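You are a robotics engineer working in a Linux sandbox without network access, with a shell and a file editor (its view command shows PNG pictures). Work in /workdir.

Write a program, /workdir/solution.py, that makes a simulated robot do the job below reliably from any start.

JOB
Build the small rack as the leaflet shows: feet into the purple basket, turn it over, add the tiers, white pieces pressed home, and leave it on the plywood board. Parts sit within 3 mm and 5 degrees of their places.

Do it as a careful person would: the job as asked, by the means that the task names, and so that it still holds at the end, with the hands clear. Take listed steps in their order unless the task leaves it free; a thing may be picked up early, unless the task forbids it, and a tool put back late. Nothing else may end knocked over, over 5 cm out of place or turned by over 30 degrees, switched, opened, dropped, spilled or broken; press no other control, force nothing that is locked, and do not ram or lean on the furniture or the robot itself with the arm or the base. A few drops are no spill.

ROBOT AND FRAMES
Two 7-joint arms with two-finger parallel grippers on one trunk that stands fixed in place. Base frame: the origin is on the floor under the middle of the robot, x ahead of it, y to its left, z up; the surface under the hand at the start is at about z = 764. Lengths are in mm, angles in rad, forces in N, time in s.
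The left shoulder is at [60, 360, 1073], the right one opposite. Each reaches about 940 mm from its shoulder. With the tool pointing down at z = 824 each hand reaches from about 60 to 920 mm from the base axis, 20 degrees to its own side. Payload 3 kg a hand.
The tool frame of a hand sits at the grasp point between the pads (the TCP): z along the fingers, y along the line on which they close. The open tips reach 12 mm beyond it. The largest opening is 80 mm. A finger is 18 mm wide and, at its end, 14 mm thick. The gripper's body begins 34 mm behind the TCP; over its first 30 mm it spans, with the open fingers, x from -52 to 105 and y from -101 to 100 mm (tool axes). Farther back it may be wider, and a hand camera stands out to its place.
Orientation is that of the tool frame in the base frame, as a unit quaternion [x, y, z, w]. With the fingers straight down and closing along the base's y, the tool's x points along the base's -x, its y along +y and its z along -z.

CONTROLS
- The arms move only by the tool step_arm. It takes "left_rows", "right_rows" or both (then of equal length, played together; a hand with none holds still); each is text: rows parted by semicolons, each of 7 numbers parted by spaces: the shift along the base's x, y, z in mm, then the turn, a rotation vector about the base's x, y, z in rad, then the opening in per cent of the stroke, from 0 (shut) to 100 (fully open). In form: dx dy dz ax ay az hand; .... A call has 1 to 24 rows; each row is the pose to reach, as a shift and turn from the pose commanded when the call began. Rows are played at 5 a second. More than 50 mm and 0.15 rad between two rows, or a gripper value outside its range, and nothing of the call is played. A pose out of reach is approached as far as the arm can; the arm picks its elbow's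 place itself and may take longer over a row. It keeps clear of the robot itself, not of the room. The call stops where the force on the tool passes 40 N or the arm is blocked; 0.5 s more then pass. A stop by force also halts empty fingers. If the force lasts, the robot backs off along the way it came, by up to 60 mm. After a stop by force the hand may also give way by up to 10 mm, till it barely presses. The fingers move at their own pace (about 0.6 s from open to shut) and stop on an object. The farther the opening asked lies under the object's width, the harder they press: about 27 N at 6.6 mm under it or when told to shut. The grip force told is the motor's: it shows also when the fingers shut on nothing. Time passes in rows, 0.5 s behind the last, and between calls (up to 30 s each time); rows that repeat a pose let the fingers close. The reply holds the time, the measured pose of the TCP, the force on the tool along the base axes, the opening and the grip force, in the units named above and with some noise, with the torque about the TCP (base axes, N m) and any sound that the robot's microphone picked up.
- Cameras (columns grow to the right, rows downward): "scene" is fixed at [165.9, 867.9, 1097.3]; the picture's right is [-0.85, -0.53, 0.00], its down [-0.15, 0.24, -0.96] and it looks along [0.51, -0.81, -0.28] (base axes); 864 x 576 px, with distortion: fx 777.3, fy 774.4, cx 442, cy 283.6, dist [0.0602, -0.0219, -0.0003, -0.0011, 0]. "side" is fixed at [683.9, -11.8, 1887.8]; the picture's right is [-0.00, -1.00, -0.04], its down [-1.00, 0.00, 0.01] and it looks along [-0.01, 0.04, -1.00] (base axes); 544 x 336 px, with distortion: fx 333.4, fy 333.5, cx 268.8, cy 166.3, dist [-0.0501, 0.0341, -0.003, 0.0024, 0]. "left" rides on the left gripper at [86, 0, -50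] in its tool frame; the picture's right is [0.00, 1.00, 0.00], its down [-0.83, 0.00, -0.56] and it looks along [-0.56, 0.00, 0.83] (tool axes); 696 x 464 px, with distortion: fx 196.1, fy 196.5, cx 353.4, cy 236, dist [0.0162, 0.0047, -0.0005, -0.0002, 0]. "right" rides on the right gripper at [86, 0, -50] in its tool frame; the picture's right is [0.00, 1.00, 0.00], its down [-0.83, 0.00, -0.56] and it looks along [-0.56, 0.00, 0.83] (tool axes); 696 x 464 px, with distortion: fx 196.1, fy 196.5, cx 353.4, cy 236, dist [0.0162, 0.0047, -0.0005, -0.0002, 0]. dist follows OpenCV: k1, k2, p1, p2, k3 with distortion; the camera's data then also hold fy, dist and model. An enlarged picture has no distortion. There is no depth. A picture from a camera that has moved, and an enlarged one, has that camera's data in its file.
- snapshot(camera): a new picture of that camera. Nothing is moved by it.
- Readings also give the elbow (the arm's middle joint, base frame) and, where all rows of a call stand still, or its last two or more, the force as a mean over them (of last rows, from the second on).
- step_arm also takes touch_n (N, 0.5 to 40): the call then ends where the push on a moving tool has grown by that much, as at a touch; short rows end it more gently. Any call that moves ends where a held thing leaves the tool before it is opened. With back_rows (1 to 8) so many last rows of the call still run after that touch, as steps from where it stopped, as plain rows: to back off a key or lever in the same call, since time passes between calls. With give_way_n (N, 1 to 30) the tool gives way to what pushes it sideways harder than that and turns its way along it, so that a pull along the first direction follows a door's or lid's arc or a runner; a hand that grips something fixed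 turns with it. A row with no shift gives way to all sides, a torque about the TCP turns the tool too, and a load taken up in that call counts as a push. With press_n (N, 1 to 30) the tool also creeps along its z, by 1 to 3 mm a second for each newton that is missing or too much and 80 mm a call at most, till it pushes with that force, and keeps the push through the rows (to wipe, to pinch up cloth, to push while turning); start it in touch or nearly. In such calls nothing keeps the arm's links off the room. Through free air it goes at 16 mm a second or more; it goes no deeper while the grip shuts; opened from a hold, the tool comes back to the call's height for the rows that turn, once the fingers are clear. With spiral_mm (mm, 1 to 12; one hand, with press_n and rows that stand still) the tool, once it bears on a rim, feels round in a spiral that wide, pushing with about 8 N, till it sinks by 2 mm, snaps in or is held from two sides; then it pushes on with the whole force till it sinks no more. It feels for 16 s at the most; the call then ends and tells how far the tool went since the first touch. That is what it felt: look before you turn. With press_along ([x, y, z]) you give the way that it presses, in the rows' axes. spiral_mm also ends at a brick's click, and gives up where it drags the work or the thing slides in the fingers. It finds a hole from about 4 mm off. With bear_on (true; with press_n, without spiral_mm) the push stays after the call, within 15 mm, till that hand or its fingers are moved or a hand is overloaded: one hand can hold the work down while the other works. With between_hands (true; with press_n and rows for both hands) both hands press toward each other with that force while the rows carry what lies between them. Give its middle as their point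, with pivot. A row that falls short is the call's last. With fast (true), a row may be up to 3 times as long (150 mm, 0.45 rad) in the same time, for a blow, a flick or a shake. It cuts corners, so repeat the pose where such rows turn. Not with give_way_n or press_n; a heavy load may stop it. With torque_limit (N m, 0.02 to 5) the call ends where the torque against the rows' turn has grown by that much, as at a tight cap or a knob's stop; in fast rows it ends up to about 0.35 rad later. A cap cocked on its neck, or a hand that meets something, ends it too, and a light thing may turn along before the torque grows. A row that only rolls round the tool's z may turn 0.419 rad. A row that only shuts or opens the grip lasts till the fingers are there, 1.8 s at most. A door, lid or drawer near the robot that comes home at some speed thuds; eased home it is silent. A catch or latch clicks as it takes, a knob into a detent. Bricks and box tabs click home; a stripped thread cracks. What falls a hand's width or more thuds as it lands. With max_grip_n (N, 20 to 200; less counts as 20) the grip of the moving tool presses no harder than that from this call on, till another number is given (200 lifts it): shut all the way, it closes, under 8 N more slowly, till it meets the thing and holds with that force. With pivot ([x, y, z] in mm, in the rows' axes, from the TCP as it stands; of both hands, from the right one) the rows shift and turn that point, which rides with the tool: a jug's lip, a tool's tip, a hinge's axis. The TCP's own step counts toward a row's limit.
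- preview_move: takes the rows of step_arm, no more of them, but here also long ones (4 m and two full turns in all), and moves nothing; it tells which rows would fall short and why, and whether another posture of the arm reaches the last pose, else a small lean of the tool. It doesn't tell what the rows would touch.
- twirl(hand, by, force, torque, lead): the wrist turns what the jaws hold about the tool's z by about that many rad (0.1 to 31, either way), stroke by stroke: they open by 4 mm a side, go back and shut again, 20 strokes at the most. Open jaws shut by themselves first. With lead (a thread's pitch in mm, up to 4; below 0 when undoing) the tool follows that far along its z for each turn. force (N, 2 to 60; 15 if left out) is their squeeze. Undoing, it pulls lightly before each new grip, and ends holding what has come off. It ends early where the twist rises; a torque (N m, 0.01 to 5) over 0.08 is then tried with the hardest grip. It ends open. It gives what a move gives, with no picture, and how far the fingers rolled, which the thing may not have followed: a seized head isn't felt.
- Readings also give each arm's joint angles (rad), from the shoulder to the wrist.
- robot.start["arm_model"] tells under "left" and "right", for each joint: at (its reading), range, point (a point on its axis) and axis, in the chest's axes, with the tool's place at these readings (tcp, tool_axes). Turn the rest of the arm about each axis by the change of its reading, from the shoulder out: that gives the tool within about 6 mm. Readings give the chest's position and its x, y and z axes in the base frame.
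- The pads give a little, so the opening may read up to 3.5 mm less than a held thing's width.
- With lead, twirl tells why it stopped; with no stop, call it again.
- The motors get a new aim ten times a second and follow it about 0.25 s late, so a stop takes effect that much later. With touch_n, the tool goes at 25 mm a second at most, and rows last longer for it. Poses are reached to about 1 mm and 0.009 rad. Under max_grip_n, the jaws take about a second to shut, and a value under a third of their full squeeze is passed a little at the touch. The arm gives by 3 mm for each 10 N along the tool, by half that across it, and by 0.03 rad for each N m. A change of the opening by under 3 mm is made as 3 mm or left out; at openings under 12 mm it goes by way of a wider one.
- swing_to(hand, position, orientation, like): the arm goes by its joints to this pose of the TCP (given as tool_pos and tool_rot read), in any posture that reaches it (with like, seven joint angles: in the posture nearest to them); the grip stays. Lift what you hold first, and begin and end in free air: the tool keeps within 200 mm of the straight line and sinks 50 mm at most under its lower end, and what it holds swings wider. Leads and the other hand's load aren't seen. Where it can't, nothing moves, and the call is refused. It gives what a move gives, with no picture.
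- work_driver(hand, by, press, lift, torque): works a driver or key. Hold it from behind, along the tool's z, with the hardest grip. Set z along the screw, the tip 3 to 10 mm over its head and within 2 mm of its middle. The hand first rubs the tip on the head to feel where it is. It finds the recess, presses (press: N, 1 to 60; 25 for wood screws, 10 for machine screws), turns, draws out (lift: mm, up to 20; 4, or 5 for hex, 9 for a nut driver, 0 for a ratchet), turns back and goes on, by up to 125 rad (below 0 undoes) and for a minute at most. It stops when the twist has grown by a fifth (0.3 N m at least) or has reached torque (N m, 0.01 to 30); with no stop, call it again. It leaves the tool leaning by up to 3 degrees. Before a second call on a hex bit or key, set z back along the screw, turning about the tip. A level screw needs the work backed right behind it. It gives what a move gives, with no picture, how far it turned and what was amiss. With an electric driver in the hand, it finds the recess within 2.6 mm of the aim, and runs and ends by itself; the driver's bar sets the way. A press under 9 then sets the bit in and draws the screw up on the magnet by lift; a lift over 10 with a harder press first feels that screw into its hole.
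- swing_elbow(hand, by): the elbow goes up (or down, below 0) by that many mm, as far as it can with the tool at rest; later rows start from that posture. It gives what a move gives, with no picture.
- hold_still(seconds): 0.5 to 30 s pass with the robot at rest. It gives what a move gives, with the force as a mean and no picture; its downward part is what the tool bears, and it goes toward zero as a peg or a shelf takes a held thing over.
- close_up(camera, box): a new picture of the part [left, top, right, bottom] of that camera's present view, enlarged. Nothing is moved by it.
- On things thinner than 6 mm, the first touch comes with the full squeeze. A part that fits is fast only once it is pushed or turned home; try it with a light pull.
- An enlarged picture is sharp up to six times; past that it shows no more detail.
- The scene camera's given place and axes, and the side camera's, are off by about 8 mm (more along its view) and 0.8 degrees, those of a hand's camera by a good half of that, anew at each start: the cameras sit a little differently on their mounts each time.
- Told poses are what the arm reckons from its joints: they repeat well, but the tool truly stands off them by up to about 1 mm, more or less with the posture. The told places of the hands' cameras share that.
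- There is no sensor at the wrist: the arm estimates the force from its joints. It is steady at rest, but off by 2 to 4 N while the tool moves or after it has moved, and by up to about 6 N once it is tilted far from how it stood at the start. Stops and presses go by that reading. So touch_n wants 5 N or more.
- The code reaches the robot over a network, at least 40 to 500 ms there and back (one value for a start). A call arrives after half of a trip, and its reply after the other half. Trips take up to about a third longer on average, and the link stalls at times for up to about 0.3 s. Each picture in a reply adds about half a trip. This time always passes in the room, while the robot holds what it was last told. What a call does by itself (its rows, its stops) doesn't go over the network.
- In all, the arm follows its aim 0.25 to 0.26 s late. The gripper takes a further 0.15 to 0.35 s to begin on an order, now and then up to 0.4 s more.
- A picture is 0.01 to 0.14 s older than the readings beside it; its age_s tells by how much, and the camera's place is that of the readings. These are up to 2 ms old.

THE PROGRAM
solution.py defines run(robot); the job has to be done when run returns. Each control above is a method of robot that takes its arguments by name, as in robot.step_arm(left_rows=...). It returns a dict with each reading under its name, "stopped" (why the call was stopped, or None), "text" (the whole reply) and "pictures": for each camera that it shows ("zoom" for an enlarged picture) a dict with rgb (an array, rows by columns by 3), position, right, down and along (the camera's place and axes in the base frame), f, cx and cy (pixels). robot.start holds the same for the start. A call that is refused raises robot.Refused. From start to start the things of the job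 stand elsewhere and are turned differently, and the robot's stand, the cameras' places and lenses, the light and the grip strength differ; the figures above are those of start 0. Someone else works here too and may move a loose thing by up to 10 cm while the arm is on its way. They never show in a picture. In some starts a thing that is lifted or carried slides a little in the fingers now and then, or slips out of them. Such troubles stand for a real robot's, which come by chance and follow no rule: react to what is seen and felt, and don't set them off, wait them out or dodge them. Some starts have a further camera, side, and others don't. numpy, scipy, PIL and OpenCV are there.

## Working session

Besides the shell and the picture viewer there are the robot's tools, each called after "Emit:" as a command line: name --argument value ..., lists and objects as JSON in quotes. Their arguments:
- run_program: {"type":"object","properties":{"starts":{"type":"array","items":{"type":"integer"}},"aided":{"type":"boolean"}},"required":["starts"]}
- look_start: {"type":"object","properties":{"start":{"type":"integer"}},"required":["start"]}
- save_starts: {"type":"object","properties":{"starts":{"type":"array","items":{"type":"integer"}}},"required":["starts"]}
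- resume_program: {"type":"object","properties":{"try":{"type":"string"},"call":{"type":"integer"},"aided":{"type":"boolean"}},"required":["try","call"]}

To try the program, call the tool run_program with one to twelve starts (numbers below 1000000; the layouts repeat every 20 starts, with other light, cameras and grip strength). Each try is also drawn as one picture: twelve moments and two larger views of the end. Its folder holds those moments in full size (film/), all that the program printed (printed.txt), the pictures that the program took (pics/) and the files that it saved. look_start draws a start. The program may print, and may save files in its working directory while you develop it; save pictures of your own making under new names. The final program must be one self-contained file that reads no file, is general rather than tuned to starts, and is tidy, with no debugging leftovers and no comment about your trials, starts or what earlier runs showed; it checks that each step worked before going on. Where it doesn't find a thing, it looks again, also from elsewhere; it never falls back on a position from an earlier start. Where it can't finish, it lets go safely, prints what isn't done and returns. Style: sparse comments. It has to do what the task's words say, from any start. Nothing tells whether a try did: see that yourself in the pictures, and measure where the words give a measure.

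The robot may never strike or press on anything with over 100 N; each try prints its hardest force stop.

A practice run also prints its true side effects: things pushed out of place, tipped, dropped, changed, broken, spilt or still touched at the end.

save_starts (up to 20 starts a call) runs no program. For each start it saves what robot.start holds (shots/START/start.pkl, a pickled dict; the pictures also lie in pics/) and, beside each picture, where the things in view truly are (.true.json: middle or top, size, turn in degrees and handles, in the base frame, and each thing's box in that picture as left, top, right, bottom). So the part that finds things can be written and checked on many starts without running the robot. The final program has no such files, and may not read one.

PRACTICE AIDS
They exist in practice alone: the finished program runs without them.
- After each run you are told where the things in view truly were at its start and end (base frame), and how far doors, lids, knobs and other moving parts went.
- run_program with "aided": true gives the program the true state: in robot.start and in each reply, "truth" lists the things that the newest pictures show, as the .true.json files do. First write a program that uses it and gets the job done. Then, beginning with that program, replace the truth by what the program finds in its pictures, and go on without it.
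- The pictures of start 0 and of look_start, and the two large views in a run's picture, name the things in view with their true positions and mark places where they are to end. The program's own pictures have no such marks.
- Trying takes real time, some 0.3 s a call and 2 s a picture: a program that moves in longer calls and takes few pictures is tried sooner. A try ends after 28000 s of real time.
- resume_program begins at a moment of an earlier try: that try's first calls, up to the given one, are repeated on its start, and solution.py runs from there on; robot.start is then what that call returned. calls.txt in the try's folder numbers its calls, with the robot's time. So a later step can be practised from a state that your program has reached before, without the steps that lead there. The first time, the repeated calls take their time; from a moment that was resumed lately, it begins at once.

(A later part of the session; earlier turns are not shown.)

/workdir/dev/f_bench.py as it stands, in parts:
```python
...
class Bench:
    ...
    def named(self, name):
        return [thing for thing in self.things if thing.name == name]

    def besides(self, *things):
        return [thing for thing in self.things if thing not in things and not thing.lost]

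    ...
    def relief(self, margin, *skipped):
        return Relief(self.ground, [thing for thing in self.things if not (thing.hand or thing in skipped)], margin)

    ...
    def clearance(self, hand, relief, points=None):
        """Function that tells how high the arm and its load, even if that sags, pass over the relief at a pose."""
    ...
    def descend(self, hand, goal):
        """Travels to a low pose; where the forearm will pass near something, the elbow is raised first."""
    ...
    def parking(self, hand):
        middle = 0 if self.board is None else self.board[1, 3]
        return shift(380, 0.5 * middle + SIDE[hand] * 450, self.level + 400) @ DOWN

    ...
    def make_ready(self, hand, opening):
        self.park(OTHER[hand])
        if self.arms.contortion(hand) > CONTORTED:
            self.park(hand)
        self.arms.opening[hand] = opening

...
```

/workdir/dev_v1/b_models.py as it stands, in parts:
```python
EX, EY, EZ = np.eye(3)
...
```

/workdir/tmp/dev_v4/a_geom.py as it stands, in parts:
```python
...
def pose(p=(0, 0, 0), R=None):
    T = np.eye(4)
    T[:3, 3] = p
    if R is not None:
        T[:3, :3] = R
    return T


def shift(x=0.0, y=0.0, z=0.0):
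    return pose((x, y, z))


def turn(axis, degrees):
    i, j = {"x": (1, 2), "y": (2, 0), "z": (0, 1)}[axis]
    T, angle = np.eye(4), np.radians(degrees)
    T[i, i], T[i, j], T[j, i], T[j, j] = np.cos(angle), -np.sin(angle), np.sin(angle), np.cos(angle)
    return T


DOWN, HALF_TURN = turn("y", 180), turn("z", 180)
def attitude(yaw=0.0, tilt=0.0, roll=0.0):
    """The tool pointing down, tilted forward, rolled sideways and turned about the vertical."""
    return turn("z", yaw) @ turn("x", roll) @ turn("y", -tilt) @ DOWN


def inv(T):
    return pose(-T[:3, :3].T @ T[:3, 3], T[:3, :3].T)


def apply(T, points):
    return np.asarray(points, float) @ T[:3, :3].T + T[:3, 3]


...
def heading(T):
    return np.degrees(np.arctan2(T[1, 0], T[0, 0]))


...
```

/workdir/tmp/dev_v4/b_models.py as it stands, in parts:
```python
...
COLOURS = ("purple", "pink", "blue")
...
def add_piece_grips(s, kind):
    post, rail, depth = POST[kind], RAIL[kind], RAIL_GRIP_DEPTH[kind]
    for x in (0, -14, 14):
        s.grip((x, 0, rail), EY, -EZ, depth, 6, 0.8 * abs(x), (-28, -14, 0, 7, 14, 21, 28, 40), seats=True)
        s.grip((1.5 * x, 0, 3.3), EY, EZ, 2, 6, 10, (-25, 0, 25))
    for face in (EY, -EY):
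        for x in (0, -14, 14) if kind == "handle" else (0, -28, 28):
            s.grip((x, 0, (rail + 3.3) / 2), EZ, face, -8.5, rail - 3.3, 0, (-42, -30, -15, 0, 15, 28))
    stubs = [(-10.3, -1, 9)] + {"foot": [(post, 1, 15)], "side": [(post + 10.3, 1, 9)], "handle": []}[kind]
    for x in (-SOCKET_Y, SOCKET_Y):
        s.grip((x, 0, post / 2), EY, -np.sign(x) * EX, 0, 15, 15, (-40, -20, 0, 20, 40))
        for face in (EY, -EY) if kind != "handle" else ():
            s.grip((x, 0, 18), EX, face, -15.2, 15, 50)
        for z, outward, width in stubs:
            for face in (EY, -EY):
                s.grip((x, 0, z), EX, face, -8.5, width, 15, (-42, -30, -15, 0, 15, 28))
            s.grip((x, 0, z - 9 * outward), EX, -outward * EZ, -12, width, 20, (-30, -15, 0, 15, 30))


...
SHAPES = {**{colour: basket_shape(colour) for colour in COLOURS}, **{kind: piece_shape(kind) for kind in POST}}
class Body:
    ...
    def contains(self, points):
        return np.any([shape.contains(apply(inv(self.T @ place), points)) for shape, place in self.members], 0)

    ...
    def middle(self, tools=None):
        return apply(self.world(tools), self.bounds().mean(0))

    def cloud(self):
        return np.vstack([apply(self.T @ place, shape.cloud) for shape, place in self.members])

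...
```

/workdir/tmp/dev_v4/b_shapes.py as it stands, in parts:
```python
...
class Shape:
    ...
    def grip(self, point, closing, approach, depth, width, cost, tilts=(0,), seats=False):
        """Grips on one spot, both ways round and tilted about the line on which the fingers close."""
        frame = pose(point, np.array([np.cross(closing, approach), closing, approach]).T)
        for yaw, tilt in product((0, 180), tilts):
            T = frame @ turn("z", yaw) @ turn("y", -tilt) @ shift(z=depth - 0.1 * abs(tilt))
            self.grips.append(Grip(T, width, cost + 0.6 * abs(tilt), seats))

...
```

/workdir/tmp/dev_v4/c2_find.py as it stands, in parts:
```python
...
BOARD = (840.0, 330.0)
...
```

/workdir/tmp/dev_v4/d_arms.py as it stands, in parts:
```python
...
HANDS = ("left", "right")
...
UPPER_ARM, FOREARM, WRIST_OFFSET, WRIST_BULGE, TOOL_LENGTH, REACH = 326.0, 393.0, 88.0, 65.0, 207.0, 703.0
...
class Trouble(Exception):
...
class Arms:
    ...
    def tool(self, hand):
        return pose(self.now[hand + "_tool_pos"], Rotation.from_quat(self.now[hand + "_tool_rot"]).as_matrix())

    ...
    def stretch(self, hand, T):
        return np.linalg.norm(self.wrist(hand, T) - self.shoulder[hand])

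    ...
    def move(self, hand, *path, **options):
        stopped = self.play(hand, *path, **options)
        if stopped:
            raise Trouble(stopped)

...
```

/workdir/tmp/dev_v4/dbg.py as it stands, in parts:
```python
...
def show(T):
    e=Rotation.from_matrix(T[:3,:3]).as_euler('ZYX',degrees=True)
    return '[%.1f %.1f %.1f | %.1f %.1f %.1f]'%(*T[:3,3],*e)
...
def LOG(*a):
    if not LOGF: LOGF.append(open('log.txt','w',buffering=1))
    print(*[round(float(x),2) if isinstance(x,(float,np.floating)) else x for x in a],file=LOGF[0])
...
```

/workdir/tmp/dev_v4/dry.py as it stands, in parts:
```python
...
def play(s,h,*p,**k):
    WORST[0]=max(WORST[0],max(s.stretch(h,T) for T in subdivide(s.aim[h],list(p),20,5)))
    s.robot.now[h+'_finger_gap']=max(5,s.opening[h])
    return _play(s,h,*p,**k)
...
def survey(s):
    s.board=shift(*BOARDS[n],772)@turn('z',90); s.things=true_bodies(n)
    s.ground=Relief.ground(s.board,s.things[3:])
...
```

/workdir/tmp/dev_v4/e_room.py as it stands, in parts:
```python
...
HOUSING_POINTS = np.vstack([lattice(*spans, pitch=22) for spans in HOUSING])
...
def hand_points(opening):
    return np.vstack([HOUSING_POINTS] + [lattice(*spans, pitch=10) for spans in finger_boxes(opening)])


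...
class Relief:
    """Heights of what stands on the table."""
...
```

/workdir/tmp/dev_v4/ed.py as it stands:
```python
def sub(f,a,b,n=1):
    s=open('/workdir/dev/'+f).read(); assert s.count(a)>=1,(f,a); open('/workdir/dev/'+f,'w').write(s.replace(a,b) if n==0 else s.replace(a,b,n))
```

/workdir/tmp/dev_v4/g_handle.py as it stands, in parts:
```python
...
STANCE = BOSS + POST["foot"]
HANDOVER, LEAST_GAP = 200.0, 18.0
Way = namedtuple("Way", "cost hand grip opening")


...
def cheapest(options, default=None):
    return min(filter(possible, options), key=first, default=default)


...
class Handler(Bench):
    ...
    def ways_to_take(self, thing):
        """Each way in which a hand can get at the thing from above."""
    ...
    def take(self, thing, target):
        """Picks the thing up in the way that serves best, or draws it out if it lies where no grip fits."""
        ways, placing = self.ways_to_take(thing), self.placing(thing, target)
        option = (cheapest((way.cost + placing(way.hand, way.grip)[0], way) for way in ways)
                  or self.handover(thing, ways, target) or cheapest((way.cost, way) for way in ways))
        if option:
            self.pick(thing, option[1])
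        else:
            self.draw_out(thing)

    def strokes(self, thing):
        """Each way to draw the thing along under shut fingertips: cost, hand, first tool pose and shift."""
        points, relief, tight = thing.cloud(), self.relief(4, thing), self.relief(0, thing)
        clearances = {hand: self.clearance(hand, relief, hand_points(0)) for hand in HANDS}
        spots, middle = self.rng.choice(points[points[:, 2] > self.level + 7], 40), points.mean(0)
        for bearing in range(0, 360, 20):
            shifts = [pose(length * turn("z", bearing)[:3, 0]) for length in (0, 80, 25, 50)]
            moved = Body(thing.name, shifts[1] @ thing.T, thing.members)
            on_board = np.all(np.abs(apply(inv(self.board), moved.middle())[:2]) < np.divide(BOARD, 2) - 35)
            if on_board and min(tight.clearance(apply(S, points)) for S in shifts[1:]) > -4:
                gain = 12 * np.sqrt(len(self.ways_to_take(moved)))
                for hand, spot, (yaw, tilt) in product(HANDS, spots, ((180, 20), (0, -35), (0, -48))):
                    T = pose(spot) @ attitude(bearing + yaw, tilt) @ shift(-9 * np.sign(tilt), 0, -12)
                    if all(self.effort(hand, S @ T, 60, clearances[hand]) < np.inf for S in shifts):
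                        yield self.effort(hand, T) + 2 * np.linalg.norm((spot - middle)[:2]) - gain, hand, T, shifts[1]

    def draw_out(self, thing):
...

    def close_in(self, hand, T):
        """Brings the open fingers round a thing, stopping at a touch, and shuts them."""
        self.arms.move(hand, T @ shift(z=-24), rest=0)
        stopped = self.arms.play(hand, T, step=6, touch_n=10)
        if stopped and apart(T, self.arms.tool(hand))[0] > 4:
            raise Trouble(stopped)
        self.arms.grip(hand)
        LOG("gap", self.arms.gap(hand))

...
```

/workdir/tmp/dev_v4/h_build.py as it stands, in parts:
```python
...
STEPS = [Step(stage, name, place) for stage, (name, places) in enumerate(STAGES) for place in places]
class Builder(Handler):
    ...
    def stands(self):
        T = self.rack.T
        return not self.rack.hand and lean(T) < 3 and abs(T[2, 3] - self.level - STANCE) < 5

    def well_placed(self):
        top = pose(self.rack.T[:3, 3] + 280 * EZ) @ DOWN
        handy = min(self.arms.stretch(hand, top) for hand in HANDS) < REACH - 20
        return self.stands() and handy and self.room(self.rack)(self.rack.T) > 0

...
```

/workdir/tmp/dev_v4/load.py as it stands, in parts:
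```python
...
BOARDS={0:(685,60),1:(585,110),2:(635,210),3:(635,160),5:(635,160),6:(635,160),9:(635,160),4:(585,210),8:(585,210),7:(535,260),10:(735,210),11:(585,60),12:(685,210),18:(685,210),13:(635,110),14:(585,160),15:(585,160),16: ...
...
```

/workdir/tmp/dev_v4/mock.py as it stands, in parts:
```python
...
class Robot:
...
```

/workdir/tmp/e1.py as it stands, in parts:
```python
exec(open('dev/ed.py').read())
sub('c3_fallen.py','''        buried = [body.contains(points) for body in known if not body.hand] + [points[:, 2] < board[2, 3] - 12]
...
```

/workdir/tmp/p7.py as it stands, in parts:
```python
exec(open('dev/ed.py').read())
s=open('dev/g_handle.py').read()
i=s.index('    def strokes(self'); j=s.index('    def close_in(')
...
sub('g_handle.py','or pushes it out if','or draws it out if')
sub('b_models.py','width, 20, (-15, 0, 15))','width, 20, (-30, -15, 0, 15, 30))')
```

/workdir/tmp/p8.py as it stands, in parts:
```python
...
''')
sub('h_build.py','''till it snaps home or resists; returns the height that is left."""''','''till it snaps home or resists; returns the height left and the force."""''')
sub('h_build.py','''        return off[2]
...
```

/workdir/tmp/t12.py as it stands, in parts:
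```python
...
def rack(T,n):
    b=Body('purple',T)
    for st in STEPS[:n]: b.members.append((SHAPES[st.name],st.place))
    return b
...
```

View /workdir/runs/027_start72/film.png

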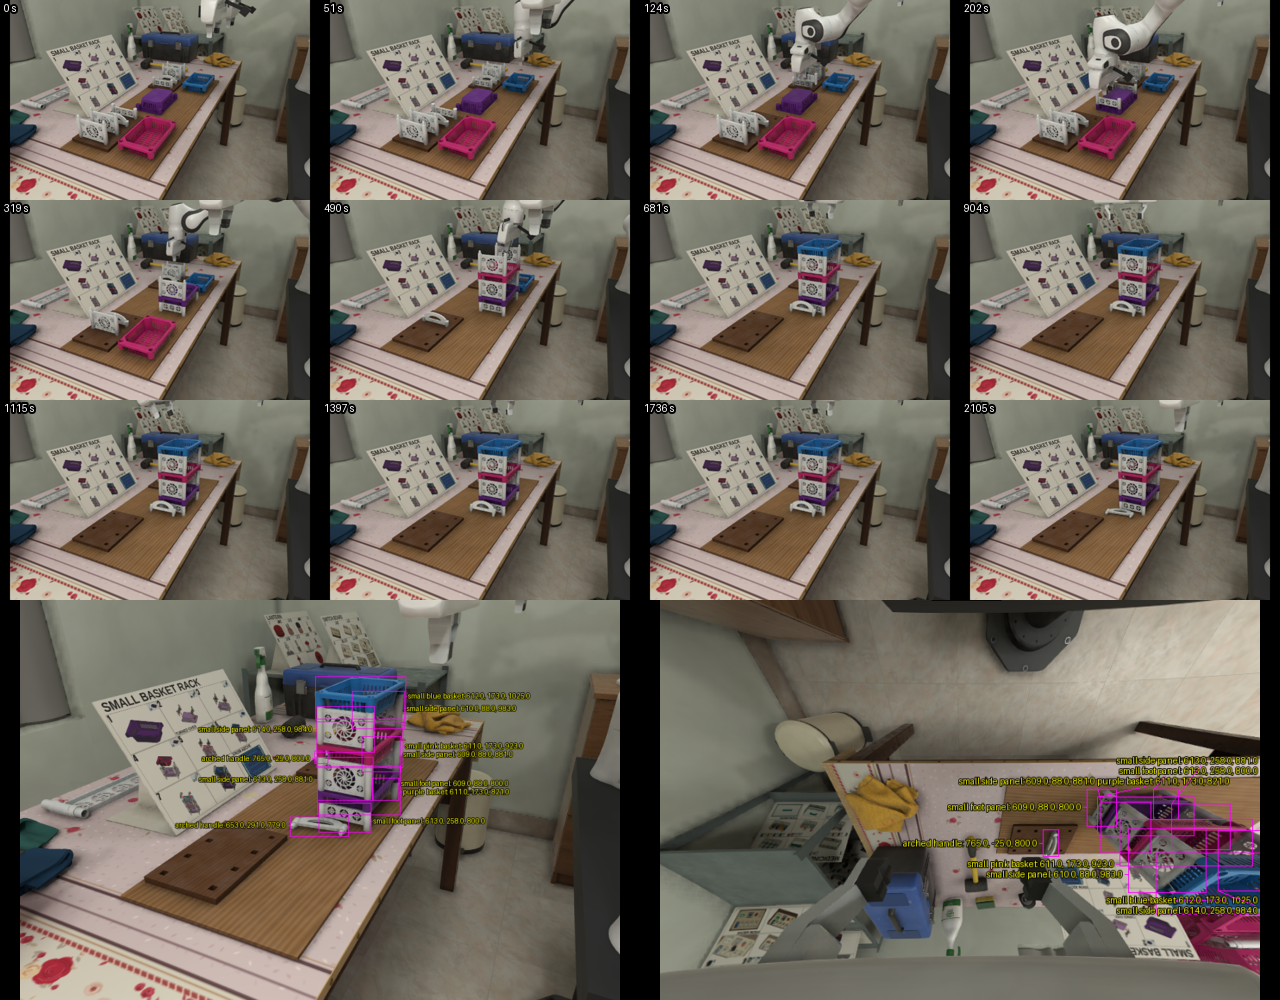

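```bash
cd /workdir; sed -n '405,413p;741,749p;766,774p;792,798p;812,820p;838,844p' runs/027_start72/log.txt | sed -E 's/ w\[[^]]*\] q\[[^]]*\]//' | cut -c1-200; ls runs/027_start72/*.jpg | tail -12
```

```text
DRAW OUT left handle [643.4 285.4 783.7 | 1.5 0.9 13.2] [696.4 295.8 804.2 | 100.0 48.0 -0.0] [-13.9 78.8 0.0 | 0.0 0.0 0.0] 140.57
      #308 t635 l p[ 696.  296. 1162.] e[-0.1  0.5 -0.8] a[ 0.2  0.1 -0.1] F[ 1. -1. -3.] gap0.0 st571 
      #309 t641 l p[ 696.  296. 1028.] e[ 0.1 -0.3 -0.1] a[ 0.3 -0.1 -0.2] F[-1. -1. -2.] gap0.0 st536 
      #310 t647 l p[696. 296. 912.] e[-0.8  0.2 -0.6] a[ 0.3 -0.1 -0.2] F[-1. -0. -1.] gap0.0 st528 
  descend 61.5
      #312 t652 l p[696. 296. 852.] e[-0.2  0.4  0.4] a[0.  0.5 0.3] F[-0. -1. -1.] gap0.0 st534 
      #313 t655 l p[697. 296. 819.] e[ 0.5  0.4 17.4] a[0.  0.5 0.3] F[ 1. -1. -3.] gap0.0 st541 EXTRA ["stopped in row 11 (left hand): the force on the tool changed by as much as was asked; the comma
      #314 t656 l p[697. 296. 817.] e[ 0.2 -0.1  0.9] a[-0.1 -0.1  0. ] F[ 0. -1. -1.] gap0.0 st541 
      #315 t661 l p[683. 374. 817.] e[ 0.1 -0.5  0.7] a[-0.1 -0.1  0. ] F[-1. -2. -2.] gap0.0 st542 
DRAW OUT left handle [644.0 286.3 783.0 | -1.7 0.1 22.6] [697.2 291.4 807.9 | 100.0 48.0 -0.0] [-13.9 78.8 0.0 | 0.0 0.0 0.0] 141.08
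      #703 t1790 l p[ 698.  292. 1163.] e[0.3 0.8 0.6] a[ 0.5 -0.2 -0.1] F[-1. -2. -3.] gap0.0 st572 
      #704 t1796 l p[ 697.  291. 1028.] e[-0.  -0.2  0.3] a[ 0.4 -0.2 -0. ] F[-1. -2. -2.] gap0.0 st535 
      #705 t1802 l p[698. 292. 914.] e[0.3 0.3 0.7] a[ 0.3 -0.2 -0.1] F[ 1. -3. -4.] gap0.0 st529 
  descend 63.96
      #707 t1807 l p[698. 292. 848.] e[ 0.4  0.1 -0.5] a[-0.3  0.  -0.1] F[ 2. -1. -4.] gap0.0 st536 
      #708 t1810 l p[697. 291. 805.] e[-0.1  0.  -0.3] a[-0.3  0.  -0.1] F[-0. -2. -2.] gap0.0 st544 
      #709 t1812 l p[697. 292. 803.] e[-0.1  0.2  0.2] a[-0.3  0.  -0.1] F[-0. -2. -2.] gap0.0 st544 
      #710 t1817 l p[684. 370. 802.] e[0.3 0.1 0.1] a[-0.3  0.  -0.1] F[-2. -2. -2.] gap0.0 st545 
DRAW OUT left handle [646.0 309.9 778.3 | 165.1 0.4 -86.8] [596.2 332.8 796.7 | 120.0 48.0 0.0] [-40.0 69.3 0.0 | 0.0 0.0 0.0] 125.15
      #729 t1876 l p[ 596.  332. 1163.] e[-0.1 -0.3  0. ] a[0.1 0.1 0.4] F[-0. -2. -3.] gap0.0 st435 
      #730 t1883 l p[ 596.  332. 1004.] e[-0.2 -0.9  0.3] a[ 0.  -0.1  0.3] F[ 0. -2. -1.] gap0.0 st388 
      #731 t1890 l p[596. 332. 865.] e[-0.1 -0.5  0.2] a[ 0.  -0.1  0.3] F[-0. -2. -1.] gap0.0 st393 
  descend 53.69
      #733 t1894 l p[596. 333. 811.] e[-0.3 -0.1 -0.3] a[ 0.   0.  -0.2] F[-1. -2. -1.] gap0.0 st407 
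      #734 t1896 l p[596. 334. 797.] e[-0.3  0.9  3.2] a[ 0.   0.  -0.2] F[-1.  0. -1.] gap0.0 st412 EXTRA ["stopped in row 6 (left hand): the force on the tool changed by as much as was asked; the co
      #735 t1898 l p[596. 334. 796.] e[0.4 0.5 2. ] a[-0.2 -0.1 -0.1] F[-1.  0.  2.] gap0.0 st413 
      #736 t1901 l p[576. 370. 795.] e[0.7 0.  0.2] a[-0.1  0.  -0.1] F[ 1. -3. -3.] gap0.0 st401 
PICK left handle [598.3 342.0 790.9 | 82.1 39.9 -0.3] [-52.0 9.4 -18.8 | 90.0 -48.0 0.0] (9, 40.2, False) 33 75.7 1947.5
      #756 t1959 l p[602. 368. 823.] e[-0.2 -0.2 -0.1] a[-0.1 -0.2  0.1] F[ 1. -2. -4.] gap33.4 st495 
confirm handle [648.7 315.8 779.5 | -7.7 0.7 90.2] 0.86 v257_left
      #758 t1961 l p[602. 357. 808.] e[ 0.2 -0.6  0.9] a[ 0.  -0.   0.2] F[-1. -1. -4.] gap33.4 st501 
      #759 t1963 l p[600. 341. 790.] e[-0.2 -0.1  0.2] a[-0.  -0.2  0.2] F[ 0. -0. -3.] gap33.4 st498 
      #760 t1965 l p[600. 341. 790.] e[-0.2 -0.1  0.2] a[ 0.  -0.   0.2] F[ 0. -0. -4.] gap0.0 st499 
TROUBLE the left hand holds nothing
DRAW OUT left handle [648.9 311.7 778.9 | -5.5 0.4 90.1] [599.5 318.8 800.5 | 120.0 48.0 0.0] [-40.0 69.3 0.0 | 0.0 0.0 0.0] 95.57
      #772 t1990 l p[ 600.  319. 1163.] e[ 0.1 -0.2  0.5] a[-0.1 -0.2 -0.6] F[-1. -0. -3.] gap0.0 st437 
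      #773 t1997 l p[ 600.  318. 1014.] e[ 0.1 -0.4 -0.6] a[-0.1 -0.2 -0.6] F[ 2.  1. -2.] gap0.0 st392 
      #774 t2004 l p[599. 319. 886.] e[-0.1 -0.2  0.1] a[-0.  -0.2 -0.5] F[-1. -2. -2.] gap0.0 st392 
  descend 73.56
      #776 t2009 l p[600. 318. 812.] e[ 0.  -0.3 -0.1] a[0.2 0.1 0. ] F[-0. -1. -2.] gap0.0 st408 
      #777 t2011 l p[599. 319. 799.] e[-0.1 -0.2  1.6] a[0.2 0.1 0. ] F[-1. -1. -1.] gap0.0 st412 EXTRA ["stopped in row 5 (left hand): the force on the tool changed by as much as was asked; the comma
      #778 t2012 l p[600. 320. 798.] e[0.2 1.6 1.5] a[ 0.2 -0.1  0.1] F[-2.  1.  2.] gap0.0 st412 
      #779 t2016 l p[578. 355. 797.] e[-0.4 -0.1  0.1] a[0. 0. 0.] F[ 1. -3. -2.] gap0.0 st399 
PICK left handle [594.2 330.6 790.4 | 94.1 42.4 0.7] [-52.0 9.4 -18.8 | 90.0 -48.0 0.0] (9, 40.2, False) 33 75.83 2062.1
      #799 t2073 l p[592. 359. 821.] e[-0.3  0.3 -0. ] a[-0.1 -0.3 -0.1] F[-0. -1. -4.] gap32.8 st464 
confirm handle [648.5 313.9 779.2 | 3.6 0.4 90.0] 0.82 v267_left
      #801 t2075 l p[594. 345. 807.] e[-0.5 -0.3  0.4] a[-0.1  0.1 -0.2] F[ 0. -1. -4.] gap32.8 st465 
      #802 t2078 l p[596. 329. 790.] e[ 0.2 -0.2  0.6] a[ 0.   0.  -0.1] F[-1.  0. -3.] gap32.8 st467 
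      #803 t2079 l p[596. 329. 790.] e[ 0.2 -0.2  0.5] a[-0.   0.  -0.2] F[-1.  1. -3.] gap0.0 st467 
TROUBLE the left hand holds nothing
runs/027_start72/v235_left_sight.jpg
runs/027_start72/v239_left_sight.jpg
runs/027_start72/v243_left_sight.jpg
runs/027_start72/v247_left_sight.jpg
runs/027_start72/v251_left_sight.jpg
runs/027_start72/v255_left_sight.jpg
runs/027_start72/v257_left_handle.jpg
runs/027_start72/v258_left_handle.jpg
runs/027_start72/v261_left_sight.jpg
runs/027_start72/v265_left_sight.jpg
runs/027_start72/v267_left_handle.jpg
runs/027_start72/v268_left_handle.jpg
```

```bash
cd /workdir; for d in runs/0[12]*_start*; do if [ -f $d/log.txt ]; then n=$(grep -c '^DROPPED' $d/log.txt); i=$(grep -c '^INJECT' $d/log.txt); o=$(grep -c '^DRAW OUT' $d/log.txt); if [ $n -gt 0 ]; then echo "$(basename $d) inj$i draw$o $(grep '^DROPPED' $d/log.txt | awk '{printf "%s ",$2}' | cut -c1-60) | $(tail -1 $d/printed.txt | cut -c1-30)"; fi; fi; done; ls -d runs/*_start* | wc -l
```

```text
012_start34 inj0 draw0 blue  | end 552.6 1011
013_start1 inj0 draw0 foot foot side side handle  | 
013_start13 inj0 draw0 foot foot side side side handle handle  | 
013_start2 inj0 draw0 foot foot side side side side handle  | 
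016_start0 inj5 draw0 foot blue handle  | The rack is built and stands o
016_start1 inj4 draw0 side blue  | Not done, still to be fitted: 
016_start13 inj2 draw0 purple  | Not done, still to be fitted: 
016_start2 inj6 draw0 foot  | The rack is built and stands o
018_start1 inj3 draw0 side blue handle  | Not done, still to be fitted: 
018_start13 inj3 draw0 purple pink side  | Not done, still to be fitted: 
018_start21 inj1 draw0 foot  | Trouble: the right hand holds 
018_start30 inj4 draw0 foot purple side pink  | The rack is built and stands o
018_start7 inj1 draw0 side  | Trouble: the left hand holds n
024_start40 inj0 draw0 blue  | The rack is built and stands o
024_start50 inj0 draw0 side  | Not done, still to be fitted: 
026_start65 inj0 draw0 purple pink  | Not done, still to be fitted: 
026_start70 inj0 draw0 blue  | The rack is built and stands o
027_start72 inj0 draw6 handle  | Not done, still to be fitted: 
027_start74 inj0 draw0 blue  | The rack is built and stands o
72
```

```bash
cd /workdir; cat dev/load.py dev/mock.py dev/resume.py; sed -n 384,390p runs/027_start72/log.txt | cut -c1-150; grep -n "" runs/027_start72/calls.txt | sed -n '286,292p' | cut -c1-120
```

```text
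import pickle,sys,json,glob,os
for f in ('a_geom','b_shapes','b_models','c_vision','c2_find','c3_fallen','d_arms','e_room','f_bench','g_handle','h_build','dbg'):
    exec(compile(open('/workdir/dev/%s.py'%f).read(),f+'.py','exec'))
Arms.view_of=_view_of
def loadview(path,lens=None):
    d=pickle.load(open(path,'rb'))
    if lens is None:
        lens=Lens(d['picture']); lens.fix=d['fix']; lens.gains=d.get('gains',lens.gains)
    v=View(d['picture'],lens,d['tools'],d['gaps']); v.name=os.path.basename(path)[:-4]; v.cam=d['cam']; v.board=d.get('board'); v.truth=d.get('truth')
    v.things=[]
    for n,T,h,m,*lost in d.get('things',[]):
        col=iter(COLOURS if n=='purple' else [n])
        b=Body(n,T,[(SHAPES[next(col) if k=='basket' else k],p) for k,p in m]); b.hand=h; b.lost=bool(lost and lost[0]); v.things.append(b)
    return v
class FakeRobot:
    def __init__(s,n): s.start=pickle.load(open('/workdir/shots/%d/start.pkl'%n,'rb'))
BOARDS={0:(685,60),1:(585,110),2:(635,210),3:(635,160),5:(635,160),6:(635,160),9:(635,160),4:(585,210),8:(585,210),7:(535,260),10:(735,210),11:(585,60),12:(685,210),18:(685,210),13:(635,110),14:(585,160),15:(585,160),16:(735,110),17:(685,160),19:(685,160)}
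def true_bodies(n):
    x,y=BOARDS[n%20]
    d=[Body('purple',shift(x+20,y,772)@turn('z',90)@turn('x',180)),Body('pink',shift(x-88,y+275,818)@turn('z',90)),Body('blue',shift(x-88,y-275,818)@turn('z',90))]
    for k,dy in (('foot',175),('handle',235),('side',295),('side',355)):
        for s in (1,-1): d.append(Body(k,shift(x+80,y+dy*s,784)))
    return d
def start_views(n):
    r=FakeRobot(n); a=Arms(r)
    return a,{c:a.view_of(c,p) for c,p in r.start['pictures'].items()}
import pickle,sys,runpy,numpy as np,os
from scipy.spatial.transform import Rotation as Ro
class Robot:
    class Refused(Exception): pass
    def __init__(s,n):
        s.start=pickle.load(open('/workdir/shots/%d/start.pkl'%n,'rb')); s.now={k:v for k,v in s.start.items() if k!='pictures'}; s._n=0
    def rep(s): s._n+=1; return dict(s.now,text='',stopped=None,pictures={})
    def step_arm(s,**k):
        for h in ('left','right'):
            if h+'_rows' in k:
                r=np.array([[float(x) for x in q.split()] for q in k[h+'_rows'].split(';')]); assert len(r)<=24
                s.now[h+'_tool_pos']=list(np.array(s.now[h+'_tool_pos'])+r[-1,:3]); s.now[h+'_tool_rot']=list((Ro.from_rotvec(r[-1,3:6])*Ro.from_quat(s.now[h+'_tool_rot'])).as_quat())
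        return s.rep()
    def swing_elbow(s,**k): return s.rep()
    def hold_still(s,**k): return s.rep()
    def snapshot(s,camera): return dict(s.rep(),pictures={camera:s.start['pictures'][camera]})
    def close_up(s,camera,box): return dict(s.rep(),pictures={'zoom':s.start['pictures'][camera]})
os.makedirs('/workdir/tmp/mock',exist_ok=True); os.chdir('/workdir/tmp/mock')
runpy.run_path('/workdir/solution.py')['run'](Robot(int(sys.argv[1])))
# development only: restores the program's state from stored views
import glob
def run(robot):
    n,folder,last=RESUME
    now=robot.start; robot.start=pickle.load(open('/workdir/shots/%d/start.pkl'%n,'rb'))
    b=Builder(robot); STATE(b); a=b.arms
    a.note(robot.hold_still(seconds=0.5)); a.aim=a.tools(); a.opening={h:a.gap(h) for h in HANDS}
    files=[f for f in sorted(glob.glob('/workdir/runs/%s/v*.pkl'%folder)) if int(os.path.basename(f)[1:4])<=last]
    stands=None
    for f in files:
        d=pickle.load(open(f,'rb')); a.lenses[d['cam']].fix=d['fix']
        if stands is None and len(d['things'])>=10 and any(t[2] for t in d['things']): stands=prev
        prev=d['things'] if len(d['things'])==11 and not any(t[2] for t in d['things']) else None
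    b.board=d['board']; b.level=b.board[2,3]
    b.ground=Relief.ground(b.board,[Body(t[0],t[1]) for t in stands[3:]])
    for name,T,h,m,lost in d['things']:
        t=Body(name,T,[(SHAPES[k],p) for k,p in m]); t.lost=lost or name in LOST; b.things.append(t)
    b.rack=b.named('purple')[0]
    for k,p in [t for t in d['things'] if t[0]=='purple'][0][3][1:]:
        st=[s for s in b.todo if s.name==k and alike(s.place,p,1,1)][0]; b.todo=[s for s in b.todo if s is not st]
    LOG('resumed',[s.name for s in b.todo],[(t.name,t.lost) for t in b.things])
    Builder.survey=lambda s:None
    try: b.build()
    except (Trouble, robot.Refused) as trouble: print("Trouble: %s" % trouble)
    b.wind_up(); print(b.report())
      #287 t573 l p[778. 445. 839.] e[-0.1 -0.2  0.5] a[-0.1  0.1  0.1] F[ 0.  1. -4.] gap5.7 st637 w[ 0. 51. -7.] q[-17.  48.  13.  82. -12.  51.  -0
SEAT left handle [626.3 263.9 1087.0 | 0.2 0.4 -0.0] 536.0 572.8
      #288 t576 l p[ 627.  265. 1141.] e[ 0.4  0.9 -0.8] a[ 0.  -0.2  0. ] F[ 1.  2. -0.] gap0.0 st560 w[-0. 73. 10.] q[-13.   3.  23. 105.  -1.  73. 
TROUBLE the left hand holds nothing
DROPPED handle [612.5 264.9 1102.4 | -0.0 0.3 0.1]
      #290 t580 l p[ 627.  265. 1142.] e[0. 0. 0.] a[0. 0. 0.] F[ 0.  2. -0.] gap0.0 st561 w[-0. 73. 10.] q[-13.   3.  23. 105.  -1.  73.  10.] 
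      #291 t582 l p[ 626.  264. 1186.] e[-1.  -0.3 -0.4] a[0. 0. 0.] F[ 1.  1. -2.] gap0.0 st584 w[-0. 80. 10.] q[-13.   2.  23.  99.  -1.  79.  10.] 
286:286 571.1 s step_arm
287:287 572.8 s step_arm
288:288 576.0 s step_arm
289:289 578.4 s hold_still
290:290 580.0 s step_arm
291:291 581.9 s step_arm
292:292 584.8 s step_arm
```

```bash
cd /workdir; rm -rf tmp/dev_v5; cp -r dev tmp/dev_v5; cat > tmp/e2.py <<'EOF'
exec(open('dev/ed.py').read())
s=open('dev/g_handle.py').read()
a=s.index('    def strokes(self, thing):'); b=s.index('    def close_in(self, hand, T):')
new='''    def handy(self, T):
        """Whether a hand could work at the top of a rack with this pose."""
        return min(self.arms.stretch(hand, pose(T[:3, 3] + 280 * EZ) @ DOWN) for hand in HANDS) < REACH - 20

    def slides(self, body, thing):
        """Each free slide of the body over the board after which the thing can be taken: cost, direction, length."""
        before, points, tight = body.T, body.cloud(), self.relief(0, body)
        is_basket = body.name in COLOURS
        for bearing in heading(before) + np.arange(0, 360, 90 if is_basket else 30):
            way = turn("z", bearing)[:3, 0]
            for length in (50, 75, 100, 150):
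                moved = points + length * way
                on_board = np.all(np.abs(apply(inv(self.board), moved)[:, :2]) < np.divide(BOARD, 2))
                if not on_board or min(tight.clearance(moved - back * way) for back in (0, 25)) < -4:
                    break
                body.T = pose(length * way) @ before
                count = len(self.ways_to_take(thing)) if self.handy(body.T) or not is_basket else 0
                body.T = before
                if count:
                    yield 0.3 * length - 12 * np.sqrt(min(count, 30)), bearing, length

    def pushes(self, body, bearing, length):
        """Each way to push the body along with shut fingertips: effort, hand and first tool pose."""
        frame, is_basket = pose(body.cloud().mean(0) * [1, 1, 0]) @ turn("z", bearing), body.name in COLOURS
        points, way = apply(inv(frame), body.cloud()), frame[:3, 0]
        low = min(self.level + 60, points[:, 2].max() - 14) if is_basket else max(points[:, 2].min(), self.level) + 3.5
        before, after, fingers = self.relief(3), self.relief(4, body), hand_points(0)
        for hand in HANDS:
            stops = [(0, self.clearance(hand, before, fingers)), (20, self.clearance(hand, before, HOUSING_POINTS))]
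            stops += [(ahead, self.clearance(hand, after, fingers)) for ahead in np.linspace(40, length + 18, 4)]
            for lane in (0,) if is_basket else (0, -22, 22, -44, 44):
                met = points[(np.abs(points[:, 1] - lane) < 7) & (np.abs(points[:, 2] - low - 9) < 8)]
                for yaw, tilt in product(range(0, 360, 180 if is_basket else 30), PUSH_TILTS) if len(met) else ():
                    tip = shift(met[:, 0].min() - 24, lane, low + 9 * abs(np.sin(np.radians(tilt))))
                    T = frame @ tip @ attitude(yaw, tilt) @ shift(z=-12)
                    if all(self.effort(hand, pose(ahead * way) @ T, 0, clear) < np.inf for ahead, clear in stops):
                        yield self.effort(hand, T, 60) + abs(lane) + 20 * (not is_basket), hand, T

    def make_room(self, thing):
        """Pushes a thing that no grip fits into the open, or pushes a basket out of the way."""
        near = [body for body in self.besides(thing)
                if body.name in COLOURS and np.linalg.norm((body.middle() - thing.middle())[:2]) < 300]
        option = cheapest((cost + effort, hand, T, body, bearing, length) for body in near + [thing] * thing.fallen
                          for cost, bearing, length in self.slides(body, thing)
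                          for effort, hand, T in self.pushes(body, bearing, length))
        arms, thing.lost = self.arms, True
        if not option:
            raise Trouble("no hand can get at the %s part" % thing.name)
        _, hand, T, body, bearing, length = option
        LOG("DRAW OUT", hand, thing.name, show(thing.T), body.name, show(T @ DOWN), bearing, length, option[0])
        way = turn("z", bearing)[:3, 0]
        self.failed.append((hand, T))
        self.make_ready(hand, 0)
        self.descend(hand, T)
        arms.play(hand, pose((length + 18) * way) @ T, step=4, touch_n=10, pushing=True)
        body.T = pose(max((arms.tool(hand) - T)[:3, 3] @ way - 18, 0) * way) @ body.T
        arms.move(hand, pose(-20 * way) @ arms.aim[hand], step=8)

'''
s=s[:a]+new+s[b:]
s=s.replace('self.draw_out(thing)','self.make_room(thing)').replace('''"""Picks the thing up in the way that serves best, or draws it out if it lies where no grip fits."""''','''"""Picks the thing up in the way that serves best, or makes room if it lies where no grip fits."""''')
s=s.replace('''HANDOVER, LEAST_GAP = 200.0, 18.0
''','''HANDOVER, LEAST_GAP = 200.0, 18.0
PUSH_TILTS = (0, 25, 48, -25, -50, -70)
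''')
open('dev/g_handle.py','w').write(s)
sub('h_build.py','''        top = pose(self.rack.T[:3, 3] + 280 * EZ) @ DOWN
        handy = min(self.arms.stretch(hand, top) for hand in HANDS) < REACH - 20
        return self.stands() and handy and''','''        return self.stands() and self.handy(self.rack.T) and''')
sub('b_models.py','''                s.grip((x, 0, z), EX, face, -8.5, width, 15, (-42, -30, -15, 0, 15, 28))''','''                s.grip((x, 0, z), EX, face, -8.5, width, 15, (-14, 0, 14))''')
EOF
python tmp/e2.py
cat > dev/fallen.py <<'EOF'
# offline: pieces lying next to the rack; can they be taken, and after which pushes?
exec(open('/workdir/dev/dry.py').read().split('if __name__')[0])
def scene(n,stage,rng):
    b=Builder(Robot(n)); survey(b); b.rack=b.named('purple')[0]; x,y=BOARDS[n]
    b.rack.T=shift(x-75,y-25,772+STANCE)@turn('z',90)
    k={'b':2+rng.integers(2),'c':5+rng.integers(2),'d':8+rng.integers(2)}[stage]
    for st in STEPS[:k]:
        c=b.named(st.name); c.sort(key=lambda t:abs(t.T[1,3]-y)+rng.uniform(0,70)); b.things.remove(c[0]); b.rack.members.append((SHAPES[st.name],st.place))
    b.todo=list(STEPS[k:]); p=b.named(b.todo[0].name)[rng.integers(len(b.named(b.todo[0].name)))]
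    others=np.vstack([t.cloud() for t in b.besides(p)]); tree=cKDTree(others); rt=cKDTree(b.rack.cloud()); g=Relief(b.ground,[],0)
    while True:
        leaning=rng.random()<0.2 and p.name=='handle'
        if leaning:
            e=rng.choice([-1,1]); p.T=b.rack.T@shift(e*112,rng.uniform(-40,40),-STANCE+11)@turn('z',90*e)@turn('x',-17)
        else:
            p.T=shift(x-75+rng.uniform(-90,150),y-25+rng.uniform(-190,190),779.55)@turn('z',rng.uniform(0,360) if rng.random()<.6 else rng.choice([0,180])+rng.normal()*8)@turn('x',90)
        c=p.cloud(); d=tree.query(c)[0].min()
        inside=np.all(np.abs(apply(inv(b.rack.T),p.middle())[:2])<(85,45))
        if d>1.5 and rt.query(c)[0].min()<30 and g.clearance(c)>-2 and not inside and p.middle()[0]>x-160 and not any(t.contains(c).any() or (t is not b.rack and t.name in COLOURS and np.all(np.abs(apply(inv(t.T),p.middle())[:2])<(90,60))) for t in b.besides(p)): break
    p.fallen=True; p.step=b.todo[0]
    for h in HANDS: b.arms.aim[h]=b.parking(h)
    return b,p,leaning
if __name__=="__main__":
    rng=np.random.default_rng(int(sys.argv[1])); res={}
    for i in range(int(sys.argv[2])):
        n=[7,5,10,12,1][i%5]; stage='bcd'[i%3]; b,p,leaning=scene(n,stage,rng); t=time.time()
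        where=(p.middle()-b.rack.T[:3,3])[:2].round(); out='direct'
        if not b.ways_to_take(p):
            before={t:t.T for t in b.things}
            try:
                b.make_room(p); p.lost=False
                m=[t for t in b.things if t.T is not before[t]][0]
                out='push '+('self' if m is p else m.name); extra=((m.T-before[m])[:2,3].round(),len(b.ways_to_take(p)))
            except Trouble as e: out='none'; extra=e
            if out=='none' or len(sys.argv)>3: print(i,n,stage,p.name,where,'yaw %.0f'%heading(p.T),'lean'*leaning,out,extra,'t%.0f'%(time.time()-t),flush=True)
        res[stage,out]=res.get((stage,out),0)+1
    print(sorted(res.items()))
EOF
cd dev; (timeout 560 python fallen.py 1 30 v > ../tmp/d1.txt 2>&1 & timeout 560 python fallen.py 2 30 > ../tmp/d2.txt 2>&1; wait); cat ../tmp/d1.txt ../tmp/d2.txt | cut -c1-260
```

```text
1 5 c side [-55.  -5.] yaw -132  push purple (array([100.,  -0.]), 32) t1
2 10 d handle [ 10. 107.] yaw 180 lean none no hand can get at the handle part t2
4 1 c side [103.  28.] yaw 2  push purple (array([150.,  -0.]), 2) t2
5 7 d handle [  23. -107.] yaw 0 lean none no hand can get at the handle part t2
7 10 c side [105. -17.] yaw -172  none no hand can get at the side part t2
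8 12 d handle [ 37. 107.] yaw 180 lean none no hand can get at the handle part t2
11 5 d handle [-22. 107.] yaw 180 lean none no hand can get at the handle part t3
17 10 d handle [ 36. 107.] yaw 180 lean none no hand can get at the handle part t2
18 12 b side [57. 14.] yaw 26  none no hand can get at the side part t1
22 10 c side [142. 100.] yaw 14  push purple (array([  0., -50.]), 1) t3
23 12 d handle [  21. -107.] yaw 0 lean none no hand can get at the handle part t3
25 7 c side [-51. -11.] yaw 18  push purple (array([100.,  -0.]), 33) t2
26 5 d handle [ -20. -107.] yaw 0 lean none no hand can get at the handle part t2
29 1 d handle [ 79. -17.] yaw 53  none no hand can get at the handle part t1
[(('b', 'direct'), 9), (('b', 'none'), 1), (('c', 'direct'), 5), (('c', 'none'), 1), (('c', 'push purple'), 4), (('d', 'direct'), 2), (('d', 'none'), 8)]
1 5 c side [127. -53.] yaw 62  none no hand can get at the side part t2
2 10 d handle [  35. -107.] yaw 0 lean none no hand can get at the handle part t2
7 10 c side [62. 33.] yaw 179  none no hand can get at the side part t1
11 5 d handle [ 36. 107.] yaw 180 lean none no hand can get at the handle part t3
17 10 d handle [ -36. -107.] yaw 0 lean none no hand can get at the handle part t2
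19 1 c side [130.  11.] yaw -176  none no hand can get at the side part t6
20 7 d handle [-26. 107.] yaw 180 lean none no hand can get at the handle part t3
23 12 d handle [ 27. 107.] yaw 180 lean none no hand can get at the handle part t2
28 12 c side [153.  81.] yaw 38  none no hand can get at the side part t2
[(('b', 'direct'), 9), (('b', 'push purple'), 1), (('c', 'direct'), 4), (('c', 'none'), 4), (('c', 'push purple'), 2), (('d', 'direct'), 2), (('d', 'none'), 5), (('d', 'push purple'), 3)]
```

```bash
cd /workdir/dev; cat > x.py <<'EOF'
exec(open('/workdir/dev/fallen.py').read().split('if __name__=="__main__":\n    rng')[0])
rng=np.random.default_rng(1)
for i in range(30):
    n=[7,5,10,12,1][i%5]; stage='bcd'[i%3]; b,p,leaning=scene(n,stage,rng)
    if i in (2,5,7,11,18,29):
        print(i,n,stage,p.name,(p.middle()-b.rack.T[:3,3])[:2].round(),leaning)
        for body in (b.rack,p):
            print('  ',body.name,[(round(be)%360,l,round(c),len(list(b.pushes(body,be,l)))) for c,be,l in b.slides(body,p)])
        print('   rack pushes',[(be,len(list(b.pushes(b.rack,be,75)))) for be in (0,90,180,270)])
EOF
timeout 500 python x.py | cut -c1-300
```

```text
2 10 d handle [ 10. 107.] True
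   purple [(270, 150, 11, 0)]
   handle [(90, 150, 13, 0)]
   rack pushes [(0, 1), (90, 2), (180, 0), (270, 0)]
5 7 d handle [  23. -107.] True
   purple [(90, 150, 0, 0)]
   handle [(270, 150, 2, 0)]
   rack pushes [(0, 1), (90, 0), (180, 0), (270, 2)]
7 10 c side [105. -17.] False
   purple []
   side []
   rack pushes [(0, 1), (90, 0), (180, 0), (270, 2)]
11 5 d handle [-22. 107.] True
   purple [(270, 150, 3, 0), (0, 50, 3, 0), (0, 75, -14, 0), (0, 100, -32, 0), (0, 150, -21, 0)]
   handle [(90, 150, 5, 0)]
   rack pushes [(0, 0), (90, 3), (180, 0), (270, 1)]
18 12 b side [57. 14.] False
   purple []
   side []
   rack pushes [(0, 12), (90, 8), (180, 5), (270, 5)]
29 1 d handle [ 79. -17.] False
   purple []
   handle []
   rack pushes [(0, 2), (90, 3), (180, 0), (270, 2)]
```

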